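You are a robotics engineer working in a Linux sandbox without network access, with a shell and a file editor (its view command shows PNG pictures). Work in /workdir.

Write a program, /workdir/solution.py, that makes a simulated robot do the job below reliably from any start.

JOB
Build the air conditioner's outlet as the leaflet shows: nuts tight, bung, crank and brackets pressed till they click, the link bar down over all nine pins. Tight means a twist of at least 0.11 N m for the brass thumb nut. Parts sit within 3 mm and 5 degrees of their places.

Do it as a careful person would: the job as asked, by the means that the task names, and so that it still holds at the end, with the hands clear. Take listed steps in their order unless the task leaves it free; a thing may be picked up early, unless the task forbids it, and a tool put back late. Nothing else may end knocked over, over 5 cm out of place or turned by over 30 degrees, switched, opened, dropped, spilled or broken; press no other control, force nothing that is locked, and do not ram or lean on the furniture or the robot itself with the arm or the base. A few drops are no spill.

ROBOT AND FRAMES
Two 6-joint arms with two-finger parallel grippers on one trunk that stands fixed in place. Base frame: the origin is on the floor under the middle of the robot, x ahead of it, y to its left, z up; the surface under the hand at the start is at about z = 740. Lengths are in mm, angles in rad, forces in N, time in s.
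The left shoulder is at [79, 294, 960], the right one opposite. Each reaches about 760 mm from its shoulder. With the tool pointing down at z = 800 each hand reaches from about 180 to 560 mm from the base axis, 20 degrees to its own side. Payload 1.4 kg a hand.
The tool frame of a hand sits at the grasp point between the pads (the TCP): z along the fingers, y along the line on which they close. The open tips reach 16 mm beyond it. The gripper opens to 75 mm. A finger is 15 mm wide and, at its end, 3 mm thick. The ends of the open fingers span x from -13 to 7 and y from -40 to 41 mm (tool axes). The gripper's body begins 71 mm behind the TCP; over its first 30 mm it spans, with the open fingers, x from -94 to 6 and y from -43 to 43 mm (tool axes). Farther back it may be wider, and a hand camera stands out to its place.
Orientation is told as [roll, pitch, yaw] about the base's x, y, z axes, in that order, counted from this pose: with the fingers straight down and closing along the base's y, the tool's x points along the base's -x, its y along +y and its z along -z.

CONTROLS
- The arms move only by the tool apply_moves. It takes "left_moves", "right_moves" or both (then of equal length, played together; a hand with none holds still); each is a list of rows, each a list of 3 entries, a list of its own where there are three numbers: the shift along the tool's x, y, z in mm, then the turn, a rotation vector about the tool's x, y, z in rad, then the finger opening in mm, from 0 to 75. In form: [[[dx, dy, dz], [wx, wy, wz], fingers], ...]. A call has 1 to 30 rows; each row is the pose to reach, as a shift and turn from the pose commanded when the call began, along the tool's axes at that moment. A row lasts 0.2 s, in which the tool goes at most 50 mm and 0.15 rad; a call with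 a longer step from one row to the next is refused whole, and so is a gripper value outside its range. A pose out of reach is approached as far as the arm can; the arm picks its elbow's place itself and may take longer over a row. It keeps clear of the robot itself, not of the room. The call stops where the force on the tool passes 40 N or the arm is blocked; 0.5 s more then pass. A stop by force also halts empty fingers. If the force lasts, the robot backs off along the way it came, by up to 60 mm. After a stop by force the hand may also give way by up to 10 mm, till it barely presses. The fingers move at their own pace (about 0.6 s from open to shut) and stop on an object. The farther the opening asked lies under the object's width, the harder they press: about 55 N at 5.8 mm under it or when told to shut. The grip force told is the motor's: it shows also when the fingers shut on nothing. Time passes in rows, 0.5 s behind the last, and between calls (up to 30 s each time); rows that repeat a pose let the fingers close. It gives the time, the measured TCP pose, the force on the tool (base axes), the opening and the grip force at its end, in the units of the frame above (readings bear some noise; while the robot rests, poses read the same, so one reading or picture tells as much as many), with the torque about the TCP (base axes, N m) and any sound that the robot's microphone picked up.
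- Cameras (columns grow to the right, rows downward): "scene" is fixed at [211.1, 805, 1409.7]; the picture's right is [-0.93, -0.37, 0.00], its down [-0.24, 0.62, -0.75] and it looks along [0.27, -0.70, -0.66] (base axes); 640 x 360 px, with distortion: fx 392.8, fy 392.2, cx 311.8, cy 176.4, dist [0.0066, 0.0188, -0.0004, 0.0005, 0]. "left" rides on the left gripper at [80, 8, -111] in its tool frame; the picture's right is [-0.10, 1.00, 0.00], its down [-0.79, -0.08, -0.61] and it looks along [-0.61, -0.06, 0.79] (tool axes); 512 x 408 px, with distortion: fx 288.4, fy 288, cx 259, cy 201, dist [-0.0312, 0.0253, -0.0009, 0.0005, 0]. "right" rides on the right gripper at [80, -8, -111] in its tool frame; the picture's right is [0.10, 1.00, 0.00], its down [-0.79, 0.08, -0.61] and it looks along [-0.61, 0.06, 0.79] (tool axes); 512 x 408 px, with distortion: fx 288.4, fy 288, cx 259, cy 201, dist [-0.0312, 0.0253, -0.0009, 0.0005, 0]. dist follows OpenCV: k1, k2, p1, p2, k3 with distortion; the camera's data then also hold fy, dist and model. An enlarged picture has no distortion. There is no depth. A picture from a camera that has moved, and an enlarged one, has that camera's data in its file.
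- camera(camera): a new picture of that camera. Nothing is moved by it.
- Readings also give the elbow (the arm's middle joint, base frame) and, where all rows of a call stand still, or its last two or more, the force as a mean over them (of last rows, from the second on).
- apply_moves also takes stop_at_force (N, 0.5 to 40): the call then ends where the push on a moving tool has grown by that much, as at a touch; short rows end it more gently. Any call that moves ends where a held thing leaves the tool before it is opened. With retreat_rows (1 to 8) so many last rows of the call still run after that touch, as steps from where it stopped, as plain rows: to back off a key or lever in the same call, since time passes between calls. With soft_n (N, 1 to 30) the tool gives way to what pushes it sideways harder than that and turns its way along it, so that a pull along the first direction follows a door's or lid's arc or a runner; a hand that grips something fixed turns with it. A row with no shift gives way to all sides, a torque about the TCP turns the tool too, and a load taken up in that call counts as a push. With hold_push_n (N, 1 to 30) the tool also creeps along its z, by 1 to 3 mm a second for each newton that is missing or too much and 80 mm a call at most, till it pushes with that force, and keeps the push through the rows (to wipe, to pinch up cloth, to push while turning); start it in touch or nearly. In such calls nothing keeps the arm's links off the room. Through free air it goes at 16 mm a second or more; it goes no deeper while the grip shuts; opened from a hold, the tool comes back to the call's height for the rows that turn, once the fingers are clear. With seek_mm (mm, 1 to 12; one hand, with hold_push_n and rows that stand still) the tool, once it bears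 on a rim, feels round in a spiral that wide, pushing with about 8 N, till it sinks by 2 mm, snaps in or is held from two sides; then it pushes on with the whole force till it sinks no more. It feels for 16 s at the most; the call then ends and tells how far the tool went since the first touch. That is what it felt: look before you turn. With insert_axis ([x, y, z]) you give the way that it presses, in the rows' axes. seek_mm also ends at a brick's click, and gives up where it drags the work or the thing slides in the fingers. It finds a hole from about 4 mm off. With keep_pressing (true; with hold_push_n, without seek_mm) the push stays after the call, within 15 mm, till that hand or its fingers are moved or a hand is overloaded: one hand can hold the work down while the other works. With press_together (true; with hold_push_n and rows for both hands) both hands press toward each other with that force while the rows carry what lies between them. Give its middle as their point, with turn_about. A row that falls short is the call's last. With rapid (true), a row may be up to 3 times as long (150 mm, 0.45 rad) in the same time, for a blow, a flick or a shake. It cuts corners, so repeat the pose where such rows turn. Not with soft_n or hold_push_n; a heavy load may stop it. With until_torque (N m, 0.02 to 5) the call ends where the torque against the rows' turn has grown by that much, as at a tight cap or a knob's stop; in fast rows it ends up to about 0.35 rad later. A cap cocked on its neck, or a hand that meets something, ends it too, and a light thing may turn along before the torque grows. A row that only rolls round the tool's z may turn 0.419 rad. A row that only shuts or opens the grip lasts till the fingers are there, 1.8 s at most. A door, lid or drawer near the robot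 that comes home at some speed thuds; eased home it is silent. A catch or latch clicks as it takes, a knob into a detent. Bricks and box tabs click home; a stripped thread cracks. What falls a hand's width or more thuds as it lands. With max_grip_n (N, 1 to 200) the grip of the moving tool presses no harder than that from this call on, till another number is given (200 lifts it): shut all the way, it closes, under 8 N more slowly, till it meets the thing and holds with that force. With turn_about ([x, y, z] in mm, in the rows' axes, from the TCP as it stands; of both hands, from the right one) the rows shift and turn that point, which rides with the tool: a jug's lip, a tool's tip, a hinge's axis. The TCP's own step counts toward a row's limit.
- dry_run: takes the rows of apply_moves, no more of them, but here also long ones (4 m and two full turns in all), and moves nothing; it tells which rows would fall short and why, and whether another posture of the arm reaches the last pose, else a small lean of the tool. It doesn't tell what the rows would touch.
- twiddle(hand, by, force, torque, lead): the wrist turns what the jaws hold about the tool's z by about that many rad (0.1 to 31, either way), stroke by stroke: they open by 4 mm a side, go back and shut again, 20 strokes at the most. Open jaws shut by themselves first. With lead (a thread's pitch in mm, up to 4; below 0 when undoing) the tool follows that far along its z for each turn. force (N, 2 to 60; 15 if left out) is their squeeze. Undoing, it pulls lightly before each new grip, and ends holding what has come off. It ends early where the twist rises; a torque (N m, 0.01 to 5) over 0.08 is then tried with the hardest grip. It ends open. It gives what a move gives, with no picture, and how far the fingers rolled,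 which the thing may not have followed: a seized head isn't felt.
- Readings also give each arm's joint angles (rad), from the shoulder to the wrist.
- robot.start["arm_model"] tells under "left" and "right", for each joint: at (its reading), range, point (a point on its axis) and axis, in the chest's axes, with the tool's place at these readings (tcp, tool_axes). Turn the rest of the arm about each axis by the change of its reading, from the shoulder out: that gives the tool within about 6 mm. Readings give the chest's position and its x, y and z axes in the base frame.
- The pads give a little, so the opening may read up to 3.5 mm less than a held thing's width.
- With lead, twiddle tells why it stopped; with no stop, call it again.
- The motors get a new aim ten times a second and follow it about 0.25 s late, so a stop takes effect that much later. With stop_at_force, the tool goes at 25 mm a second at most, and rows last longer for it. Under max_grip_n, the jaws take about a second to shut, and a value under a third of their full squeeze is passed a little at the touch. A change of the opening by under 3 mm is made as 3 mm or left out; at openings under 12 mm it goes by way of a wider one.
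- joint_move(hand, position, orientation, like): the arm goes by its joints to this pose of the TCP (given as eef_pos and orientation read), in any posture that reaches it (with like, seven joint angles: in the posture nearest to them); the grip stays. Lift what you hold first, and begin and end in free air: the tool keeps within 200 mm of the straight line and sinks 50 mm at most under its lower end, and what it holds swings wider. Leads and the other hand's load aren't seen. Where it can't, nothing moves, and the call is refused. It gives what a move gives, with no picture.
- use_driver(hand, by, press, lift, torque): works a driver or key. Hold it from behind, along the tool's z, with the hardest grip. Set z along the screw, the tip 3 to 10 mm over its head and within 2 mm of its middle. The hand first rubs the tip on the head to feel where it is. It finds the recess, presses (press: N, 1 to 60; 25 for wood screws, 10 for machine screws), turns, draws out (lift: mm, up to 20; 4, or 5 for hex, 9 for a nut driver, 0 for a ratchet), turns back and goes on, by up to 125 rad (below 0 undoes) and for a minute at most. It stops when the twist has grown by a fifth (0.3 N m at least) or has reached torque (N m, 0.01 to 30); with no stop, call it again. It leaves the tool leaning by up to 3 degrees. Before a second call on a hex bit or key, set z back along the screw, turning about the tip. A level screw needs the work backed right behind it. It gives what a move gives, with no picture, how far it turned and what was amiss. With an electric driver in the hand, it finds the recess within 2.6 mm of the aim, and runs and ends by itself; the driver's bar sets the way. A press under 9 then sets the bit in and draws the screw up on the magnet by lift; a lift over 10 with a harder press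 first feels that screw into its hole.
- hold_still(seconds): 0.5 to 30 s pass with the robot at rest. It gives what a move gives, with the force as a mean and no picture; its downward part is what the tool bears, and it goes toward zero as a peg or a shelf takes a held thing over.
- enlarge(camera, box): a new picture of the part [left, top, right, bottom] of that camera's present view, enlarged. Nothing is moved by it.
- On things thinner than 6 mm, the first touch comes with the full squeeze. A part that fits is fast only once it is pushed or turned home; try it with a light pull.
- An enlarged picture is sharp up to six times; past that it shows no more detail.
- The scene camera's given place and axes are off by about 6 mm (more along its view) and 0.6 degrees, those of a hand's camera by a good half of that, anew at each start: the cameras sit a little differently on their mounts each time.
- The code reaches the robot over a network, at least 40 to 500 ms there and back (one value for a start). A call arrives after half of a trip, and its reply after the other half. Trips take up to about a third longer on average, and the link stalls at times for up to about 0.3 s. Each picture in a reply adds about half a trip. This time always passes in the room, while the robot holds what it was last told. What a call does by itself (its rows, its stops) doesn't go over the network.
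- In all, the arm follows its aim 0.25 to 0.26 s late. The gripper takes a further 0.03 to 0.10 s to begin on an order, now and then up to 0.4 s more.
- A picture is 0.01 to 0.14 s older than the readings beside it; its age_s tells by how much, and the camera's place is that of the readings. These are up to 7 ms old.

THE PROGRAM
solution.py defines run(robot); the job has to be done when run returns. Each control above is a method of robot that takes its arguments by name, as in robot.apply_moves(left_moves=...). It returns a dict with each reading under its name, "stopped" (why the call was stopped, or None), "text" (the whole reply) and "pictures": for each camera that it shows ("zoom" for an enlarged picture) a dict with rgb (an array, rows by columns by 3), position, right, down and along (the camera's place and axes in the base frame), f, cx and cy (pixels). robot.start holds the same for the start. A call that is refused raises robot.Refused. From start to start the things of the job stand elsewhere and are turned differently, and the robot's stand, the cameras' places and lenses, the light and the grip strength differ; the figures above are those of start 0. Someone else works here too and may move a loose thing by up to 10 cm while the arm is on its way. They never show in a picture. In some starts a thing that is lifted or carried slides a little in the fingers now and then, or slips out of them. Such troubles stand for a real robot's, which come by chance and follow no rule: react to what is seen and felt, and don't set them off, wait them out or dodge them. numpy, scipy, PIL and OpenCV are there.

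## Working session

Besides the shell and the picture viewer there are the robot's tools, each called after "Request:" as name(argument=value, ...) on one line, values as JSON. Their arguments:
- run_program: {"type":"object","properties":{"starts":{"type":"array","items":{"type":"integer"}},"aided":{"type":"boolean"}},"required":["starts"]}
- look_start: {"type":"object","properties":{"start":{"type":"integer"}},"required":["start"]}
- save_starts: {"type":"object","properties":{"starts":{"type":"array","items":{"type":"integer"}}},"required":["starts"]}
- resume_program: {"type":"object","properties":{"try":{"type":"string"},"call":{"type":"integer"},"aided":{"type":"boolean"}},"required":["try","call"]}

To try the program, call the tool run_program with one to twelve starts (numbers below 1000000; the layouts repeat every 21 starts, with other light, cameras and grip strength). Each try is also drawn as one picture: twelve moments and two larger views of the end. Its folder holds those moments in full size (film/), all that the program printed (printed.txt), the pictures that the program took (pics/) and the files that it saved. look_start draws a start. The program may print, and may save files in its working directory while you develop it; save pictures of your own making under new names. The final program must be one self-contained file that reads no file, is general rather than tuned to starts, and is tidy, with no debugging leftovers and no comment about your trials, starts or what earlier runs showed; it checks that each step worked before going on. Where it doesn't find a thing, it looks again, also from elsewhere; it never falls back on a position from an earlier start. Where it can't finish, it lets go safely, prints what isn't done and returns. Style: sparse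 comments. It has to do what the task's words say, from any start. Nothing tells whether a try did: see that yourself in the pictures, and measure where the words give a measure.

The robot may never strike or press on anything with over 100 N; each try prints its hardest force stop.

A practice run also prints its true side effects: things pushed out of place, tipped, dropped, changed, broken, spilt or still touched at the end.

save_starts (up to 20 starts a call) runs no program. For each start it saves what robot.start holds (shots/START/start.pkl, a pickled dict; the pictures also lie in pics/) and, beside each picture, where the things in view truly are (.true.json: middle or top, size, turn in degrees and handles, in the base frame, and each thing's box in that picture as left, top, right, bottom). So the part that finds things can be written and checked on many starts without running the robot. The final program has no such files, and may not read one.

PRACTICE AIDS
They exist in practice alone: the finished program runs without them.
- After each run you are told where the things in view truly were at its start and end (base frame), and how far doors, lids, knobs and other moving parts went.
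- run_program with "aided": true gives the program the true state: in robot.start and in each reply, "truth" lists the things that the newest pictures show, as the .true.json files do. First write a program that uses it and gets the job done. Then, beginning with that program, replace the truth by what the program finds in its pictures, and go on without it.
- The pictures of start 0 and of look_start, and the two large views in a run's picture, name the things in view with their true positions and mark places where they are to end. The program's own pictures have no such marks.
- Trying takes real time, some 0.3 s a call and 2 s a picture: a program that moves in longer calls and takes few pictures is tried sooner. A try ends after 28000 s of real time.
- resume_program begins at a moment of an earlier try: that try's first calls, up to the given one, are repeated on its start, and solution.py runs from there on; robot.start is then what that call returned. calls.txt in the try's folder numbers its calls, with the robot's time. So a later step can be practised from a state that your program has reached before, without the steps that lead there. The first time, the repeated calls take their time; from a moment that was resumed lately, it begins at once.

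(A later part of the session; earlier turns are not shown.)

```bash
cd /workdir && cat src/see.py src/parts.py
```

```text
# ---------------------------------------------------------------- pictures and edge models

class View:
    """An undistorted picture; T is where its camera is thought to be."""

    def __init__(self, picture, T):
        img = np.ascontiguousarray(picture['rgb'])
        self.f = vec(picture['f'], picture.get('fy', picture['f']))
        self.c = vec(picture['cx'], picture['cy']) - 0.5
        if picture.get('dist') is not None:
            K = np.array([[self.f[0], 0, self.c[0]], [0, self.f[1], self.c[1]], [0, 0, 1]])
            mx, my = cv2.initUndistortRectifyMap(K, np.array(picture['dist'], float), None, K,
                                                 img.shape[1::-1], cv2.CV_32FC1)
            img = cv2.remap(img, mx, my, cv2.INTER_CUBIC, borderMode=cv2.BORDER_REPLICATE)
        self.raw = img
        self.img = cv2.GaussianBlur(img.astype(np.float32), (0, 0), 0.8)
        self.h, self.w = img.shape[:2]
        self.T = T
        self.blocked = np.zeros((self.h, self.w), bool)
        self.colours = self.load = self._grain = None

    def grain(self):
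        """The edges' directions as doubled angles, nearly regardless of their contrast."""
        if self._grain is None:
            gx, gy = (cv2.Sobel(self.img, cv2.CV_32F, *d, scale=1 / 8) for d in ((1, 0), (0, 1)))
            xx, yy, xy = (gx * gx).mean(2), (gy * gy).mean(2), (gx * gy).mean(2)
            self._grain = np.dstack([xx - yy, 2 * xy]) / (xx + yy + 9)[..., None]
        return self._grain * ~self.blocked[..., None]

    def window(self, middle, half, size):
        """The geometry of a square cut from the picture and scaled to size, and its pixels here."""
        cut, scale = copy.copy(self), size / (2 * half)
        cut.f, cut.c, cut.w, cut.h = self.f * scale, (self.c - middle + half) * scale, size, size
        return cut, np.stack(np.meshgrid(*[np.arange(size)] * 2), -1) / scale + middle - half

    def pixels(self, local):
        return local[..., :2] / np.maximum(local[..., 2:], 1.0) * self.f + self.c

    def project(self, pts):
        return self.pixels(apply(inv(self.T), pts))

    def on_plane(self, uv, z):
        d = (np.asarray(uv, float) - self.c) / self.f
        d = np.concatenate([d, np.ones(d.shape[:-1] + (1,))], -1) @ self.T[:3, :3].T
        return self.T[:3, 3] + d * ((z - self.T[2, 3]) / np.minimum(d[..., 2:], -0.02))

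    def free(self, uv, margin=2):
        ok = ((uv > margin) & (uv < vec(self.w, self.h) - 1 - margin)).all(-1)
        i = np.where(ok[..., None], uv + 0.5, 0).astype(int)
        return ok & ~self.blocked[i[..., 1], i[..., 0]]


def sample(img, uv):
    uv = uv.astype(np.float32)
    return cv2.remap(img, uv[..., 0], uv[..., 1], cv2.INTER_LINEAR, borderMode=cv2.BORDER_REPLICATE)


def circle(r, n=24, at=(0, 0)):
    a = np.arange(n) * 2 * math.pi / n
    return np.stack([np.cos(a), np.sin(a)], 1) * r + at


def oblong(x0, x1, y0, y1, r=0.0):
    if r == 0:
        return np.array([[x1, y1], [x0, y1], [x0, y0], [x1, y0]], float)
    mids = [(x1 - r, y1 - r), (x0 + r, y1 - r), (x0 + r, y0 + r), (x1 - r, y0 + r)]
    a = np.arange(5) * math.pi / 8
    return np.concatenate([np.stack([np.cos(a + k * math.pi / 2), np.sin(a + k * math.pi / 2)], 1) * r + m
                           for k, m in enumerate(mids)])


def level(outline, z):
    return np.column_stack([outline, np.full(len(outline), float(z))])


def slab(outline, z0, z1):
    return [level(outline, z0), level(outline, z1)]


def block(x0, x1, y0, y1, z0, z1, r=0.0):
    return slab(oblong(x0, x1, y0, y1, r), z0, z1)


def turned(profile, at=(0, 0), n=24):
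    return [level(circle(r, n, at), z) for r, z in profile]


def rod(r, z0, z1, at=(0, 0)):
    return turned([(r, z0), (r, z1)], at)


def moved(T, rings):
    return [apply(T, r) for r in rings]


class Shape:
    """Convex solids, each a stack of rings, and the rims of holes in them."""

    def __init__(self, solids, holes=(), step=2.0):
        self.solids = solids
        self.hulls = []
        edges = []
        for rings in solids:
            rings = np.array(rings)
            nxt = np.roll(rings, -1, 1)
            side = np.cross(nxt[1:] - rings[:-1], rings[1:] - nxt[:-1])
            side /= np.linalg.norm(side, axis=2, keepdims=True) + 1e-12
            top = unit(np.cross(rings[-1], nxt[-1]).sum(0))
            foot = -unit(np.cross(rings[0], nxt[0]).sum(0))
            n = rings.shape[1]
            faces = np.concatenate([np.tile(foot, (1, n, 1)), side, np.tile(top, (1, n, 1))])
            normals = np.vstack([side.reshape(-1, 3), top, foot])
            self.hulls.append((normals, (rings.reshape(-1, 3) @ normals.T).max(0)))
            for a, b, n1, n2 in ((rings, nxt, faces[:-1], faces[1:]),
                                 (rings[:-1], rings[1:], side, np.roll(side, 1, 1))):
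                e = np.concatenate([a, b, n1, n2], 2).reshape(-1, 12)
                edges.append(np.column_stack([e, np.zeros(len(e))]))
        for rim in holes:
            nxt = np.roll(rim, -1, 0)
            n = np.tile(unit(np.cross(rim, nxt).sum(0)), (len(rim), 1))
            edges.append(np.column_stack([rim, nxt, n, n, np.ones(len(rim))]))
        self.edges = E = np.vstack(edges)
        length = np.linalg.norm(E[:, 3:6] - E[:, :3], axis=1)
        count = np.where(length > 0.15, np.ceil(length / step), 0).astype(int)
        self.of = k = np.repeat(np.arange(len(E)), count)
        self.at = (np.arange(len(k)) - np.repeat(np.cumsum(count) - count, count) + 0.5) / count[k]
        self.tangent = (E[k, 3:6] - E[k, :3]) / length[k, None]
        self.points = E[k, :3] + self.at[:, None] * (E[k, 3:6] - E[k, :3])
        self.length = length[k] / count[k]
        self.n1, self.n2, self.rim = E[k, 6:9], E[k, 9:12], E[k, 12] > 0
        self.crease = (self.n1 * self.n2).sum(1) < 0.85
        self.corners = np.vstack([np.vstack(r) for r in solids])

    def keep(self, which):
        for name in ('of', 'at', 'tangent', 'points', 'length', 'n1', 'n2', 'rim', 'crease'):
            setattr(self, name, getattr(self, name)[which])

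    def hides(self, pts, eye, skin=0.12):
        hidden = np.zeros(len(pts), bool)
        for normals, offsets in self.hulls:
            a = pts @ normals.T - offsets + skin
            b = eye @ normals.T - offsets + skin
            t = a / np.where(np.abs(a - b) < 1e-9, 1e-9, a - b)
            enter = np.where(a > 0, np.where(b > 0, 2, t), 0).max(1)
            leave = np.where((b > 0) & (a <= 0), t, 1).min(1)
            hidden |= enter < leave
        return hidden

    def seen(self, eye, outline=False):
        """The edge points that show from eye."""
        ray = eye - self.points
        f1, f2 = (self.n1 * ray).sum(1) > 0, (self.n2 * ray).sum(1) > 0
        k = np.flatnonzero((f1 != f2) | (f1 & (self.rim | (self.crease & (not outline)))))
        out = (self.n1[k] + self.n2[k]) * 0.15
        return k[~self.hides(self.points[k] + out, eye)], f1 != f2


def disc(r):
    return cv2.getStructuringElement(cv2.MORPH_ELLIPSE, (2 * int(r) + 1,) * 2)


def silhouette(solids, view, T, grow=0, floor=-1e9):
    m = np.zeros((view.h, view.w), np.uint8)
    C = inv(view.T)
    for rings in solids:
        local = apply(C, np.maximum(apply(T, np.vstack(rings)), (-1e9, -1e9, floor)))
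        if local[:, 2].min() > 10:
            uv = np.clip(view.pixels(local), -8000, 8000)
            cv2.fillConvexPoly(m, cv2.convexHull(np.round(uv * 16).astype(np.int32)), 1, shift=4)
    return (cv2.dilate(m, disc(grow)) if grow else m) > 0


def edge_points(shape, view, T, outline=False, screens=()):
    """Visible edge points with their pixels and outward normals in the picture."""
    C = inv(view.T) @ T
    eye = inv(C)[:3, 3]
    k, contour = shape.seen(eye, outline)
    P = apply(C, shape.points[k])
    uv = view.pixels(P)
    keep = view.free(uv) & (P[:, 2] > 30)
    for other, To in screens:
        if keep.any():
            keep[keep] = ~other.hides(apply(inv(To) @ T, shape.points[k[keep]]),
                                      apply(inv(To), view.T[:3, 3]), -0.6)
    k, P, uv = k[keep], P[keep], uv[keep]
    t = view.pixels(P + 0.1 * shape.tangent[k] @ C[:3, :3].T) - uv
    size = np.linalg.norm(t, axis=1) + 1e-9
    n = np.stack([t[:, 1], -t[:, 0]], 1) / size[:, None]
    out = np.where(shape.rim[k, None], np.cross(shape.tangent[k], shape.n1[k]), shape.n1[k] + shape.n2[k])
    n *= np.where(((view.pixels(P + 0.1 * out @ C[:3, :3].T) - uv) * n).sum(1) < 0, -1, 1)[:, None]
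    return k, uv, n, size * 10 * shape.length[k], contour[k]


def edge_search(img, uv, n, reach, sign):
    """Offset along n to the likeliest edge, and its strength; sign > 0 asks for darker inside."""
    s = np.arange(-math.ceil(reach) - 2, math.ceil(reach) + 3.0)
    t = np.stack([-n[:, 1], n[:, 0]], 1)
    line = uv[:, None] + s[None, :, None] * n[:, None]
    prof = sum(sample(img, line + d * t[:, None]) for d in (-1.2, 0, 1.2)).reshape(len(uv), len(s), -1) / 3
    g = (prof[:, 2:] - prof[:, :-2]) / 2
    mag = np.sqrt((g * g).mean(2))
    mag = np.where(g.sum(2) * sign[:, None] < 0, 0, mag)
    mid = mag[:, 1:-1]
    peak = (mid >= mag[:, :-2]) & (mid > mag[:, 2:])
    worth = peak * mid / (mid + 6.0) * np.exp(-0.5 * (s[2:-2] / (0.7 * reach)) ** 2)
    j = worth.argmax(1)
    i = np.arange(len(uv))
    a, b, c = mag[i, j], mag[i, j + 1], mag[i, j + 2]
    return s[j + 2] + np.clip(0.5 * (a - c) / np.minimum(a - 2 * b + c, -1e-6), -0.5, 0.5), b * (worth[i, j] > 0)


class Fit:
    """A pose with its covariance (in the pivot's axes) and the share of edges that agree."""

    def __init__(self, T, cov, score, amount):
        self.T, self.cov, self.score, self.amount = T, cov, score, amount


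def fit(shape, views, T0, sigma, pivot=None, reaches=(12, 8, 5, 3, 2), outline=False, dark=0,
        screens=(), start=None):
    """Refines T0 on the pictures' edges; sigma is how far it may be off, in the pivot's axes."""
    P = np.eye(4) if pivot is None else pivot
    sigma = np.asarray(sigma, float)
    prior = np.diag(1 / (sigma * vec(1, 1, 1, DEG, DEG, DEG)) ** 2) if sigma.ndim == 1 else np.linalg.inv(sigma)
    T, H, score, amount = (T0 if start is None else start), prior, 0.0, 0.0
    pts = apply(inv(P), shape.points)
    for reach in reaches:
        found = []
        for view in views:
            k, uv, n, length, contour = edge_points(shape, view, T, outline, screens)
            if len(k):
                sign = np.where(shape.rim[k], 1 if dark <= 0 else -1, dark * contour)
                d, g = edge_search(view.img, uv, n, reach, sign)
                found.append((view, k, uv + d[:, None] * n, n, np.minimum(length / 6, 1), g, contour | shape.rim[k]))
        if not found:
            return Fit(T, np.linalg.inv(prior), 0.0, 0.0)
        for spread in (0.6 * reach, 0.4 * reach, 0.25 * reach):
            H, b = prior.copy(), -prior @ log(inv(T0 @ P) @ T @ P)
            agree = amount = 0.0
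            for view, k, target, n, share, g, sure in found:
                C = inv(view.T) @ T @ P
                X = apply(C, pts[k])
                r = ((target - view.pixels(X)) * n).sum(1)
                a = n * view.f / X[:, 2:]
                a = np.column_stack([a, -(a * X[:, :2]).sum(1) / X[:, 2]]) @ C[:3, :3]
                J = np.column_stack([a, np.cross(pts[k], a)])
                w = share * g * g / (g * g + 9) / (1 + (r / spread) ** 2) ** 2 / max(spread, 0.7) ** 2
                H += J.T @ (J * w[:, None])
                b += J.T @ (w * r)
                agree += (share * sure * (np.abs(r) < 1.5) * (g > 1.5)).sum()
                amount += (share * sure).sum()
            T = T @ P @ exp(np.linalg.solve(H, b)) @ inv(P)
            score = agree / max(amount, 1e-6)
    return Fit(T, np.linalg.inv(H), score, amount)


def slides(view, uv, n, weight, spread, blur):
    """The shifts in the picture at which these edges find most of their like."""
    far = int(min(3.5 * math.sqrt(np.linalg.eigvalsh(spread)[1]), 200))
    grain = np.pad(cv2.GaussianBlur(view.grain(), (0, 0), blur), ((far, far), (far, far), (0, 0)))
    corner = np.round(uv).astype(int)
    angle = np.column_stack([n[:, 0] ** 2 - n[:, 1] ** 2, 2 * n[:, 0] * n[:, 1]])
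    lo = corner.min(0)
    stencil = np.zeros(tuple(np.ptp(corner, axis=0)[::-1] + 1) + (2,), np.float32)
    np.add.at(stencil, tuple((corner - lo).T[::-1]), angle * (weight / weight.sum())[:, None])
    window = grain[lo[1]:lo[1] + len(stencil) + 2 * far, lo[0]:lo[0] + stencil.shape[1] + 2 * far]
    worth = cv2.matchTemplate(np.ascontiguousarray(window, np.float32), stencil, cv2.TM_CCORR)
    d = np.stack(np.meshgrid(*[np.arange(-far, far + 1.0)] * 2), -1)
    worth *= np.exp(-np.einsum('abi,ij,abj->ab', d, np.linalg.inv(spread), d) / 40).astype(np.float32)
    peaks = np.argwhere((worth == cv2.dilate(worth, disc(4))) & (worth >= 0.6 * worth.max()))
    return [d[p] for p in sorted(map(tuple, peaks), key=lambda p: -worth[p])[:4]]


def locate(shape, view, T, cov, pivot, tint=None, **how):
    """Like fit, but searches as far as cov allows; tint marks the pixels of the shape's colour."""
    def edges(T):
        return edge_points(shape, view, T, how.get('outline', False), how.get('screens', ()))

    def worth(found):
        share = 1.0
        if tint is not None:
            k, uv, n, length, contour = edges(found.T)
            if contour.any():
                inner = (uv - 2.5 * n)[None, contour]
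                share = 0.5 + 0.5 * np.average(sample(tint.astype(np.float32), inner)[0], weights=length[contour] + 1e-6)
        return found.score * found.amount ** 0.3 * share

    best, most = Fit(T, cov, 0.0, 0.0), 0.0
    draws = np.random.default_rng(0).standard_normal((4, 6)) @ np.linalg.cholesky(cov).T
    for draw in [np.zeros(6)] + [s * d for d in draws for s in (1, -1)]:
        guess = T @ pivot @ exp(draw) @ inv(pivot)
        k, uv, n, length, contour = edges(guess)
        if len(k) < 8:
            break
        C = inv(view.T) @ guess @ pivot
        pts = apply(inv(pivot), shape.points[k])
        A = np.stack([(view.pixels(apply(C @ exp(d), pts)) - uv) / d.sum() for d in np.diag(0.01 * MM_DEG)], 2)
        mean = A.mean(0)
        spread = mean @ cov @ mean.T + np.eye(2)
        rest = math.sqrt(np.einsum('pik,kl,pil->p', A - mean, cov, A - mean).mean())
        reach = min(max(2.0 * rest + 2.5, 4.0), 22.0)
        reaches = [reach] + [r for r in (15, 10, 7, 4.5) if r < 0.8 * reach] + [3, 2]
        shifts = []
        if spread.trace() > 4:
            shifts = slides(view, uv, n, length * np.where(contour | shape.rim[k], 1, 0.4), spread, min(1 + 0.6 * rest, 6))
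        for d in shifts + [np.zeros(2)] * all(np.hypot(*d) > 3 for d in shifts):
            start = guess @ pivot @ exp(cov @ mean.T @ np.linalg.solve(spread, d)) @ inv(pivot)
            found = fit(shape, [view], T, cov, pivot, reaches, start=start, **how)
            found.worth = worth(found)
            if found.worth > most:
                best, most = found, found.worth
        if best.score > 0.88 or rest < 3:
            break
    return best


# ---------------------------------------------------------------- what the things look like

ACROSS = rot_z(math.pi / 2) @ rot_x(math.pi / 2)
RAIL_Y, RAIL_TOP = 13.0, 15.0
VANE_X = [-185.0 + 40 * i for i in range(8)]
STUD_X = (132.0, 184.0)
MOTOR_X = 158.0
DRAIN = (-20.0, 42.0)
SOCKETS = ((-195.0, -39.0), (195.0, -39.0))
MOTOR_HOLE = (46.0, 0.0)
BAR_HOLES = [-171.5 + 40 * i for i in range(8)] + [171.5]
VANE_NESTS = [(x, y) for x in (-120, -40, 40, 120) for y in (-22, 22)]


def base_shape():
    solids = [block(-205, 205, -63, 63.3, 3.9, 4.2), block(-205, 111.9, 2, 24, 4.2, RAIL_TOP),
              block(-205, 111.7, 60.2, 63.35, 4.2, 22.4), rod(9.1, 4.2, 13.1, DRAIN)]
    holes = [level(circle(4.3, 16, (x, RAIL_Y)), RAIL_TOP) for x in VANE_X] + [level(circle(5.2, 20, DRAIN), 13.1)]
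    for x, y in SOCKETS:
        solids.append(block(x - 9, x + 9, y - 15.9, y + 15.9, 4.2, 15, 2))
        holes.append(level(oblong(x - 4.3, x + 4.3, y - 10.3, y + 10.3), 15))
    for x in STUD_X:
        solids += [rod(5.9, 4.2, 22, (x, RAIL_Y)), turned([(2.55, 22), (2.55, 37), (2.0, 37.9)], (x, RAIL_Y))]
    return Shape(solids, holes, 2.5)


def vane_shape():
    blade = np.array([[21.4, 12.2], [21.4, 55.7], [1.9, 55.7], [-22.8, 43.7], [-24.85, 39.5], [-24.85, 19.2],
                      [-19.9, 12.2]])
    return Shape([turned([(2.6, 0), (3.73, 1.3), (3.73, 10)]), rod(9, 10, 12), moved(ACROSS, slab(blade, -1.16, 1.16)),
                  rod(4.6, 51.7, 55.8, (0, 17)), turned([(2.18, 55.8), (2.18, 64.1), (0.5, 67)], (0, 17))], step=1.2)


def crank_shape():
    return Shape([rod(6.5, 0, 35), block(-4.7, 4.7, 0, 21.6, 29.2, 34.99, 4),
                  turned([(2.2, 35), (2.2, 43), (0.6, 46)], (0, 17))], step=1)


def bracket_shape():
    tenon = [level(oblong(-2.8, 2.8, -8.8, 8.8), 0), level(oblong(-4, 4, -10, 10), 1.6),
             level(oblong(-4, 4, -10, 10), 10.3)]
    return Shape([tenon, block(-5.9, 5.9, -15, 15, 10.3, 22.8), block(-5.9, 5.9, 5.4, 15, 22.8, 35),
                  block(-5.9, 5.9, -15, -5.4, 22.8, 35)], step=1)


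def motor_shape():
    round_end, square_end = oblong(-33, 33, -6.9, 6.9, 6), oblong(-33, 33, -6.9, 6.9, 3)
    plate = np.vstack([round_end[:5], square_end[5:15], round_end[15:]])
    return Shape([rod(14.1, 0, 18.2), slab(plate, 18.2, 19.4), rod(4.4, 19.4, 20.5),
                  turned([(2.5, 20.5), (2.5, 30.4), (1.9, 31)])],
                 [level(circle(3.3, 16, (x, 0)), 19.4) for x in (-26, 26)], step=1)


def bung_shape():
    return Shape([turned([(3.6, 0), (4.6, 1), (4.6, 6.9)]), turned([(8.5, 6.9), (8.5, 17), (7.5, 18)])], step=1)


def nut_shape():
    return Shape([rod(6.2, 0, 4.6), turned([(9.9, 4.6), (9.9, 13.2), (9.1, 14)])], [level(circle(2.8, 16), 14)], step=1)


def bar_shape():
    blocks = [block(x - 11.7, x + 11.7, -6.9, 6.9, 4.9, 10.6) for x in (-111.5, -31.5, 48.5)]
    return Shape([block(-180, 180, -7, 7, 0, 4.9, 3.5)] + blocks,
                 [level(circle(2.93, 16, (x, 0)), 4.9) for x in BAR_HOLES])


def louvre_shape():
    y = np.linspace(1, -1, 9)
    section = np.vstack([np.column_stack([21 * y, 1.1 + 7.5 * (1 - y * y)]), [[-21, 0], [21, 0]]])
    return Shape([moved(ACROSS, slab(section, -186, 186)), block(186, 203, -5, 5, 0, 6), block(-203, -186, -5, 5, 0, 6)])


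def rack_shape():
    return Shape([block(-150, 150, -62, 62, 0, 7.5)] + [block(x - 2.5, x + 2.5, -60, 60, 7.5, 18) for x in (-120, 120)],
                 step=4)


def vane_block_shape():
    return Shape([block(-150, 150, -45, 45, 0, 15)], [level(circle(4.4, 16, p), 15) for p in VANE_NESTS], step=3)


def parts_block_shape():
    holes = [circle(5.5, 16, (-115, 25)), circle(14.6, 24, MOTOR_HOLE)]
    holes += [oblong(104.5, 125.5, y - 4.5, y + 4.5) for y in (-25, 25)]
    return Shape([block(-150, 150, -51.5, 51.5, 0, 15), rod(2.3, 15, 25, (-115, -25))],
                 [level(h, 15) for h in holes], step=3)


def finger_solids(opening):
    """Each finger as tip, middle and root, in the tool's axes."""
    solids = []
    for side in (1, -1):
        def ring(z, x0, x1, y0, y1):
            return level(oblong(x0, x1, *sorted(side * (opening / 2 + 0.14 + y) for y in (y0, y1))), z)
        knee, middle = ring(-11.4, -26.2, 6.8, 0, 7.5), ring(-33, -49.1, 7.3, 2.6, 16)
        solids += [[knee, ring(15, -6.3, 7, 0, 2.7), ring(16, -3.1, 5.6, 0, 2.4)], [middle, knee],
                   [ring(-54, -84, 7.5, 4, 25), middle]]
    return solids


def gripper_solids(opening):
    reach = max(opening / 2 + 28, 44)
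    return finger_solids(opening) + [block(-96, 8, -reach, reach, -72, -52), block(-96, 8, -46, 46, -92, -72)]


def leaflet_shape():
    return Shape([moved(rot_x(-29 * DEG), block(-210, 210, 0, 1, 0, 297))], step=8)


BEAM = Shape([block(-80, 165, y, y + 43, 793, 853) for y in range(-430, 430, 43)], step=500)
MAT, DARK, PALE, WOOD, BRASS, ORANGE, RED, BLUE = range(1, 9)


class Kind:
    """A sort of thing. ups are the directions in it that can point up when it is at rest, turn is the
    angle after which it looks the same (0: round), and blur and scale_blur tell how far one
    picture's fit may be off (mm and degrees; share of the distance)."""

    def __init__(self, name, shape, colour, count=1, ups=((0, 0, 1),), turn=360, dark=0,
                 blur=(0.1, 0.1, 0.1, 0.7, 0.7, 0.5), scale_blur=0.006):
        self.name, self.shape, self.colour, self.count, self.turn = name, shape, colour, count, turn
        self.blur, self.scale_blur, self.dark = vec(*blur), scale_blur, dark
        self.low, self.high = shape.corners.min(0), shape.corners.max(0)
        self.middle, self.radius = (self.low + self.high) / 2, np.linalg.norm(self.high - self.low) / 2
        self.rests = [self.set_down(pose(R=Rotation.align_vectors([UP], [unit(vec(*up))])[0].as_matrix())) for up in ups]

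    def set_down(self, R):
        """The pose with that turn in which it rests over the origin."""
        return shift(*-apply(R, self.middle)[:2], -apply(R, self.shape.corners)[:, 2].min()) @ R


LARGE = dict(blur=(0.12, 0.12, 0.12, 0.06, 0.06, 0.03), scale_blur=0.001)
LONG = dict(blur=(0.1, 0.1, 0.1, 0.15, 0.15, 0.03), scale_blur=0.001)
ROUGH = dict(blur=(0.5, 0.5, 0.5, 0.2, 0.2, 0.2))
ANY_WAY = ((0, 0, 1), (1, 0, 0), (0, 0, -1))
BASE = Kind('base', base_shape(), PALE, **LARGE)
LEAFLET = Kind('leaflet', leaflet_shape(), PALE, blur=(3, 3, 3, 1, 1, 1), scale_blur=0.02)
RACK = Kind('rack', rack_shape(), WOOD, turn=180, **ROUGH)
VANE_BLOCK = Kind('vane block', vane_block_shape(), WOOD, turn=180, blur=(0.2, 0.2, 0.2, 0.1, 0.1, 0.1), scale_blur=0.003)
PARTS_BLOCK = Kind('parts block', parts_block_shape(), WOOD, **ROUGH)
BAR = Kind('link bar', bar_shape(), BLUE, **LONG)
LOUVRE = Kind('louvre', louvre_shape(), PALE, turn=180, **LONG)
BUNG = Kind('bung', bung_shape(), RED, ups=ANY_WAY, turn=0)
MOTOR = Kind('motor', motor_shape(), PALE)
NUT = Kind('nut', nut_shape(), BRASS, 2, ANY_WAY, turn=0)
CRANK = Kind('crank', crank_shape(), ORANGE,
             ups=[(0, 0, 1)] + [(math.sin(a * DEG), math.cos(a * DEG), 0) for a in (96, -96, 60, -60, 30, -30, 0)])
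VANE = Kind('vane', vane_shape(), DARK, 8, ((0, 0, 1), (1, -0.05, 0.12), (-1, -0.05, 0.12)), dark=1)
BRACKET = Kind('bracket', bracket_shape(), PALE, 2, ANY_WAY + ((0, 1, 0),), turn=180)
SMALL = (BUNG, NUT, CRANK, BRACKET, MOTOR, VANE)
KINDS = SMALL + (BASE, LEAFLET, RACK, VANE_BLOCK, PARTS_BLOCK, BAR, LOUVRE)
BOARDS = {BASE: 4.2, RACK: 7.5, VANE_BLOCK: 15.0, PARTS_BLOCK: 15.0}
HOLLOWS = {VANE_BLOCK: [(x, y, 6, 5.0) for x, y in VANE_NESTS],
           PARTS_BLOCK: [(-115, 25, 7, 8.0), (*MOTOR_HOLE, 15, 4.0), (115, 25, 10, 4.7), (115, -25, 10, 4.7)]}


class Thing:
    def __init__(self, kind, T=None):
        self.kind, self.T, self.worth = kind, T, 0.0
        self.held = self.lodged = self.fast = False
        self.seat = None

    def middle(self):
        return apply(self.T, self.kind.middle)


# The leaflet's steps: the part, its places on the base, and how far it goes in from the first touch.
STEPS = ((BUNG, [shift(*DRAIN, 6.2)], 6.9),
         (MOTOR, [shift(MOTOR_X, RAIL_Y, 3.9)], 15.8),
         (NUT, [shift(x, RAIL_Y, 23.3) for x in STUD_X], 14.6),
         (CRANK, [shift(MOTOR_X, RAIL_Y, 25.6)], 9.3),
         (VANE, [shift(x, RAIL_Y, 5) for x in VANE_X[3::-1]], 10.0),
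         (VANE, [shift(x, RAIL_Y, 5) for x in VANE_X[:3:-1]], 10.0),
         (BAR, [shift(-13.5, RAIL_Y + 17, 60.8)], 11.2),
         (BRACKET, [shift(x, y, 4.7) for x, y in SOCKETS], 10.3),
         (LOUVRE, [shift(0, SOCKETS[0][1], 27.5)], 12.2))
```

```bash
cd /workdir && cat src/belief.py src/arm.py
```

```text
# ---------------------------------------------------------------- where the hands and things truly are

LINK_MASS = (1.0, 1.0, 0.4, 0.35, 0.9)
LINK_CENTRE = ((0, 0, 132), (-50, 0, 120), (0, 0, 60), (0, 0, 20), (15, 0, 70))
JOINT_AXIS = (2, 1, 1, 1, 0, 2)


def joint_lines(hand, q):
    F = frames(hand, q)
    return F, np.array([f[:3, 3] for f in F[:6]]), np.array([f[:3, k] for f, k in zip(F, JOINT_AXIS)])


def weight_torque(hand, q):
    F, points, axes = joint_lines(hand, q)
    torque = np.zeros(6)
    for i, (mass, centre) in enumerate(zip(LINK_MASS, LINK_CENTRE)):
        arm = apply(F[i + 1], centre) - points[:i + 2]
        torque[:i + 2] += 9.81e-3 * mass * (arm[:, 0] * axes[:i + 2, 1] - arm[:, 1] * axes[:i + 2, 0])
    return torque


def about(point, x):
    """A small motion x, given in the room's axes about point."""
    return pose(point) @ exp(x) @ pose(-point)


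def carried(R, origin, p):
    """How p moves with a small motion that is given in the axes R about origin."""
    return np.block([[R, np.cross(R.T, p - origin).T], [np.zeros((3, 3)), R]])


class Belief:
    """One Kalman filter over the joints' errors, the camera mounts and the poses of the things.

    A joint's error is an offset, a sag under weight, a once-a-turn ripple and a local rest that
    fades as the arm moves on; the arm's foot may be off as well."""

    SIZE = 42
    LOCAL, ROOT, MOUNT = slice(24, 30), slice(30, 36), slice(36, 42)
    LOCAL_SPREAD = vec(0.07, 0.07, 0.09, 0.15, 0.15, 0.15) * DEG
    MEAN = np.concatenate([vec(0, 0.4, -0.3, 1, 0, 0) * DEG, vec(0, 0.02, 0.1, 0.3, 0.75, 0.2) * DEG, np.zeros(18),
                           vec(0, 0, 0.5, 0, -0.65, 0) * MM_DEG, np.zeros(6)])
    SPREAD = np.concatenate([vec(0.35, 0.2, 0.2, 2, 1.3, 2.3) * DEG, vec(0, 0.02, 0.03, 0.08, 0.2, 0.8) * DEG,
                             np.full(12, 0.12 * DEG), LOCAL_SPREAD, vec(12, 10, 2, 0.15, 0.15, 0.3) * MM_DEG,
                             vec(3.5, 2.5, 4, 0.3, 0.3, 0.3) * MM_DEG])

    def __init__(self, start):
        self.told = {hand: inv(read_pose(hand, start)) @ camera_pose(start['pictures'][hand]) for hand in SIDE}
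        self.first = {hand: i * self.SIZE for i, hand in enumerate(SIDE)}
        self.x = np.tile(self.MEAN, 2)
        self.P = np.diag(np.tile(self.SPREAD, 2) ** 2)
        self.q = {hand: read_joints(hand, start) for hand in SIDE}
        self.things = []
        for hand, q in self.q.items():
            T = forward(hand, q)
            J = self.hand_motion(hand, q, T[:3, 3])[:3]
            J[:, self.part(hand, self.MOUNT)] = 0
            S, noise = J @ self.P @ J.T, np.eye(3) * 4.0 ** 2
            self.learn(J, S + noise, T[:3, 3] - (T @ self.error(hand, q))[:3, 3], 0)

    def part(self, hand, which=slice(0, SIZE)):
        return slice(self.first[hand] + which.start, self.first[hand] + which.stop)

    def fade(self, hand, q):
        return math.exp(-np.linalg.norm(q - self.q[hand]) / 0.6)

    def terms(self, hand, q):
        return np.array([np.ones(6), weight_torque(hand, q), np.sin(q), np.cos(q), np.full(6, self.fade(hand, q))])

    def flex(self, hand):
        """How far the links bend about each joint, per N m."""
        return np.maximum(self.x[self.part(hand, slice(6, 12))], 0)

    def error(self, hand, q):
        """The true tool pose in the axes of the pose that is read."""
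        x = self.x[self.part(hand)]
        dq = (self.terms(hand, q) * x[:30].reshape(5, 6)).sum(0)
        return inv(forward(hand, q)) @ about(root(hand), x[self.ROOT]) @ forward(hand, q + dq)

    def mount(self, hand):
        return exp(self.x[self.part(hand, self.MOUNT)]) @ self.told[hand]

    def camera(self, view):
        return view.read @ self.error(view.hand, view.q) @ self.mount(view.hand)

    def move_to(self, hand, q):
        keep = self.fade(hand, q) * 0.98
        k = self.part(hand, self.LOCAL)
        self.x[k] *= keep
        self.P[k] *= keep
        self.P[:, k] *= keep
        self.P[k, k] += np.diag(self.LOCAL_SPREAD ** 2) * (1 - keep ** 2)
        self.q[hand] = q

    def slot(self, thing):
        i = 2 * self.SIZE + 6 * self.things.index(thing)
        return slice(i, i + 6)

    def put(self, thing, T, spread, axes=None, on=None):
        """Forgets what was known of the thing's pose; with on, the new one is known from that thing's."""
        if thing not in self.things:
            self.things.append(thing)
            self.P = np.pad(self.P, (0, 6))
        k, F = self.slot(thing), np.eye(len(self.P))
        F[k] = 0
        if on:
            F[k, self.slot(on)] = carried(np.eye(3), on.T[:3, 3], T[:3, 3])
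        self.P = F @ self.P @ F.T
        thing.T = T
        self.loosen(thing, spread, axes=axes)

    def forget(self, thing):
        if thing in self.things:
            self.P = np.delete(np.delete(self.P, self.slot(thing), 0), self.slot(thing), 1)
            self.things.remove(thing)

    @contextlib.contextmanager
    def trial(self):
        """What is learnt meanwhile is forgotten afterwards."""
        x, P, things, poses = self.x.copy(), self.P.copy(), list(self.things), [t.T for t in self.things]
        try:
            yield
        finally:
            self.x, self.P, self.things = x, P, things
            for thing, T in zip(things, poses):
                thing.T = T

    def loosen(self, thing, spread, origin=None, axes=None):
        k = self.slot(thing)
        p = thing.T[:3, 3]
        J = carried(np.eye(3) if axes is None else axes[:3, :3], p if origin is None else origin, p)
        self.P[k, k] += J @ np.diag((np.asarray(spread) * MM_DEG) ** 2) @ J.T

    def reframe(self, thing, hand, q, tool, taken):
        """A held thing's pose is kept in the tool's axes, any other in the room's."""
        self.move_to(hand, q)
        world = thing.T if taken else tool @ thing.T
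        J = self.hand_motion(hand, q, world[:3, 3])
        J[:, self.part(hand, self.MOUNT)] = 0
        k, R = self.slot(thing), np.kron(np.eye(2), tool[:3, :3])
        F = np.eye(len(self.P))
        F[k] = R.T @ (F[k] - J) if taken else R @ F[k] + J
        self.P = F @ self.P @ F.T
        thing.T, thing.held = (inv(tool) @ world if taken else world), taken

    def hand_motion(self, hand, q, p):
        """How a point p that rides with the camera moves as each unknown changes."""
        F, points, axes = joint_lines(hand, q)
        joint = np.vstack([np.cross(axes, p - points).T, axes.T])
        J = np.zeros((6, len(self.P)))
        J[:, self.part(hand)] = np.hstack([joint * t for t in self.terms(hand, q)] +
                                          [carried(np.eye(3), root(hand), p), carried(F[6][:3, :3], F[6][:3, 3], p)])
        return J

    def learn(self, J, S, motion, cov):
        K = self.P @ J.T @ np.linalg.inv(S)
        step = K @ motion
        self.P -= K @ (S - cov) @ K.T
        self.P = (self.P + self.P.T) / 2
        self.x += step[:len(self.x)]
        for thing in self.things:
            thing.T = about(thing.T[:3, 3], step[self.slot(thing)]) @ thing.T

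    def match(self, view, thing, screens=()):
        """Fits the thing in the picture; the result goes to accept if it is good."""
        if thing.held:
            view.T = self.mount(view.hand)
            J = np.zeros((6, len(self.P)))
            J[:, self.part(view.hand, self.MOUNT)] = -carried(np.eye(3), np.zeros(3), thing.T[:3, 3])
        else:
            view.T = self.camera(view)
            J = -self.hand_motion(view.hand, view.q, thing.T[:3, 3])
        J[:, self.slot(thing)] = np.eye(6)
        ray = thing.T[:3, 3] - view.T[:3, 3]
        S = J @ self.P @ J.T + np.diag((thing.kind.blur * MM_DEG) ** 2)
        S[:3, :3] += np.outer(ray, ray) * thing.kind.scale_blur ** 2
        pivot = pose(R=thing.T[:3, :3].T)
        tint = None if view.colours is None else view.colours == thing.kind.colour
        found = locate(thing.kind.shape, view, thing.T, S, pivot, tint, dark=thing.kind.dark, screens=screens)
        found.update = J, S, log(inv(thing.T @ pivot) @ found.T @ pivot), found.cov
        found.surprise = found.update[2] @ np.linalg.solve(S, found.update[2])
        view.T = self.camera(view)
        return found

    def accept(self, view, found):
        self.learn(*found.update)
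        view.T = self.camera(view)

    def match_fingers(self, hand, views):
        """Finds the camera's true mount from the fingers in its pictures."""
        J = np.zeros((6, len(self.P)))
        J[:, self.part(hand, self.MOUNT)] = -np.eye(6)
        for view in views:
            tips = Shape([s for s in finger_solids(view.opening) if s[0][0, 2] > -40], step=1.5)
            tips.keep((tips.points[:, 2] > -28) & (np.abs(tips.points[:, 2] + 11.4) > 0.05))
            view.T = self.mount(hand)
            view.blocked[:] = False
            S = J @ self.P @ J.T + np.diag((0.08 * MM_DEG) ** 2)
            found = locate(tips, view, np.eye(4), S, np.eye(4), dark=1, outline=True)
            if found.score < 0.5:
                return False
            self.learn(J, S, log(found.T), found.cov)
        return True


# ---------------------------------------------------------------- one arm

STIFFNESS = vec(300, 420, 380, 14, 13, 10.2)
SCATTER = np.diag((vec(0.6, 0.6, 0.9, 0.25, 0.25, 0.25) * MM_DEG) ** 2)


class Arm:
    """Moves one hand to true poses and takes its pictures."""

    def __init__(self, robot, hand, belief):
        self.robot, self.hand, self.belief = robot, hand, belief
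        self.clicked = False
        self.note(robot.start)
        self.sent, self.doubt = self.read, 2 * SCATTER
        self.opening = 75.0
        self.held = None

    def note(self, reply):
        self.reply = reply
        self.clicked |= 'snap' in reply['text']
        self.read = read_pose(self.hand, reply)
        self.q = read_joints(self.hand, reply)
        self.width = reply[self.hand + '_opening']
        self.force = vec(*reply[self.hand + '_force'])

    def pose(self):
        return self.read @ self.belief.error(self.hand, self.q)

    def aim(self, T):
        """The pose to command so that the hand truly comes to T."""
        q = self.q
        for _ in range(4):
            R = T @ inv(self.belief.error(self.hand, q))
            q = joints(self.hand, R)
        return R

    def play(self, poses, opening=None, **how):
        """Commands these poses, a row each; says whether the hand got through them."""
        if opening is not None:
            self.opening = float(min(max(opening, 0), 75))
        for chunk in (poses[i:i + 30] for i in range(0, len(poses), 30)):
            steps = [log(inv(self.sent) @ T) for T in chunk]
            for a, b in zip(steps, steps[1:]):
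                turn = np.linalg.norm(b[3:])
                if turn > 2 and a[3:] @ b[3:] < 0:
                    b[3:] *= 1 - 2 * math.pi / turn
            rows = [[s[:3].tolist(), s[3:].tolist(), self.opening] for s in steps]
            self.note(self.robot.apply_moves(**{self.hand + '_moves': rows}, **how))
            if self.reply['stopped'] or 'out of reach' in self.reply['text']:
                self.sent, self.doubt = self.read, 4 * SCATTER
                return not self.reply['stopped'] and gap(self.read, chunk[-1])[0] < 3
            J = carried(np.eye(3), self.sent[:3, 3], chunk[-1][:3, 3])
            self.sent, self.doubt = chunk[-1], J @ self.doubt @ J.T + 0.02 * SCATTER
        return True

    def trim(self):
        """Rows count from the last command, which isn't told; a hand at rest in free air shows it."""
        miss = np.concatenate([(self.read - self.sent)[:3, 3], log(self.read @ inv(self.sent))[3:]])
        gain = self.doubt @ np.linalg.inv(self.doubt + SCATTER)
        self.sent = about(self.sent[:3, 3], gain @ miss) @ self.sent
        self.doubt = self.doubt - gain @ self.doubt

    def stir(self, T, rows):
        """Rows that barely move: the motors close in on their aim only while it changes."""
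        return [raised(T, 0.1 * (i % 2)) for i in range(rows, 0, -1)][1:] + [T] if rows else []

    def line(self, T, step=25.0, stir=0, opening=None, **how):
        A, B = self.sent, self.aim(T)
        d = log(inv(A) @ B)
        n = int(max(np.linalg.norm(d[:3]) / step, np.linalg.norm(d[3:]) / min(0.13, step / 150))) + 1
        return self.play([A @ exp(d * (i + 1) / n) for i in range(n)] + self.stir(B, stir), opening, **how)

    def swing(self, qs, stir=0, opening=None):
        """Goes by the joints through the postures qs."""
        poses, qa = [], joints(self.hand, self.sent)
        for qb in qs:
            far, turn = np.max([gap(forward(self.hand, qa + (qb - qa) * t), forward(self.hand, qa + (qb - qa) * (t + 0.1)))
                                for t in np.arange(10) / 10], 0)
            n = int(max(far / 4.0, turn / 0.0135)) + 1
            poses += [forward(self.hand, qa + (qb - qa) * (i + 1) / n) for i in range(n)]
            qa = qb
        return not poses or self.play(poses + self.stir(poses[-1], stir), opening)

    def fingers(self, opening, rows=1, **how):
        return self.play([self.sent] * rows, opening, **how)

    def leverage(self, q, point):
        """The joints' torques for a push of one newton straight down at the point."""
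        _, points, axes = joint_lines(self.hand, q)
        return -np.cross(axes, point - points)[:, 2] / 1000

    def press(self, point, most, travel):
        """Pushes straight down at the point, ever harder, till a snap is heard. Joints and links give
        way aslant, so each joint is led on by as much as it will yield."""
        rest, flex = self.sent, self.belief.flex(self.hand)
        torque = self.leverage(joints(self.hand, rest), point)
        local = apply(inv(self.pose()), point)
        drive, sunk, push = 0.0, 0.0, max(self.force[2], 0)

        def lean(wanted):
            nonlocal drive, push
            drive += 0.6 * (wanted - push)
            ok = self.swing([joints(self.hand, raised(rest, -sunk)) + torque * (drive / STIFFNESS + wanted * flex)])
            push = max(self.force[2], 0)
            return ok

        for _ in range(30):
            if self.clicked or push > most or not lean(push + 6):
                break
            true = forward(self.hand, joints(self.hand, self.read) - torque * push * flex)
            sunk = np.clip(apply(rest, local)[2] - apply(true, local)[2], 0, travel)
        if not self.reply['stopped']:
            for _ in range(6):
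                if push > 3.5:
                    lean(max(push - 15, 0) * 0.8)

    def sees(self, p):
        local = apply(inv(self.pose() @ self.belief.mount(self.hand)), p)
        return 60 < local[2] < 260 and (np.abs(local[:2]) < vec(0.65, 0.5) * local[2]).all()

    def look(self, points=None, most=5.0):
        """A picture; with points, one enlarged as far as they all stay in it."""
        zoom = 1.0
        if points is not None:
            local = apply(inv(self.pose() @ self.belief.mount(self.hand)), points)
            uv = np.clip(local[:, :2] / np.maximum(local[:, 2:], 20) * self.lens[0] + self.lens[1], 0, self.lens[2])
            zoom = min(most, (self.lens[2] / (np.ptp(uv, axis=0) + 1)).min())
        if zoom < 1.25:
            picture = self.robot.camera(camera=self.hand)['pictures'][self.hand]
        else:
            half = self.lens[2] / 2 / zoom
            middle = np.clip((uv.min(0) + uv.max(0)) / 2, half, self.lens[2] - half)
            box = np.concatenate([middle - half, middle + half]).tolist()
            picture = self.robot.enlarge(camera=self.hand, box=box)['pictures']['zoom']
        view = View(picture, self.belief.mount(self.hand))
        view.hand, view.q, view.opening, view.load = self.hand, self.q, self.width, self.held
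        view.read = self.read = camera_pose(picture) @ inv(self.belief.told[self.hand])
        view.blocked = silhouette(gripper_solids(self.width), view, np.eye(4), 2 + zoom)
        self.belief.move_to(self.hand, self.q)
        view.T = self.belief.camera(view)
        return view

    @property
    def lens(self):
        picture = self.robot.start['pictures'][self.hand]
        return picture['f'], vec(picture['cx'], picture['cy']), vec(*picture['rgb'].shape[1::-1])
```

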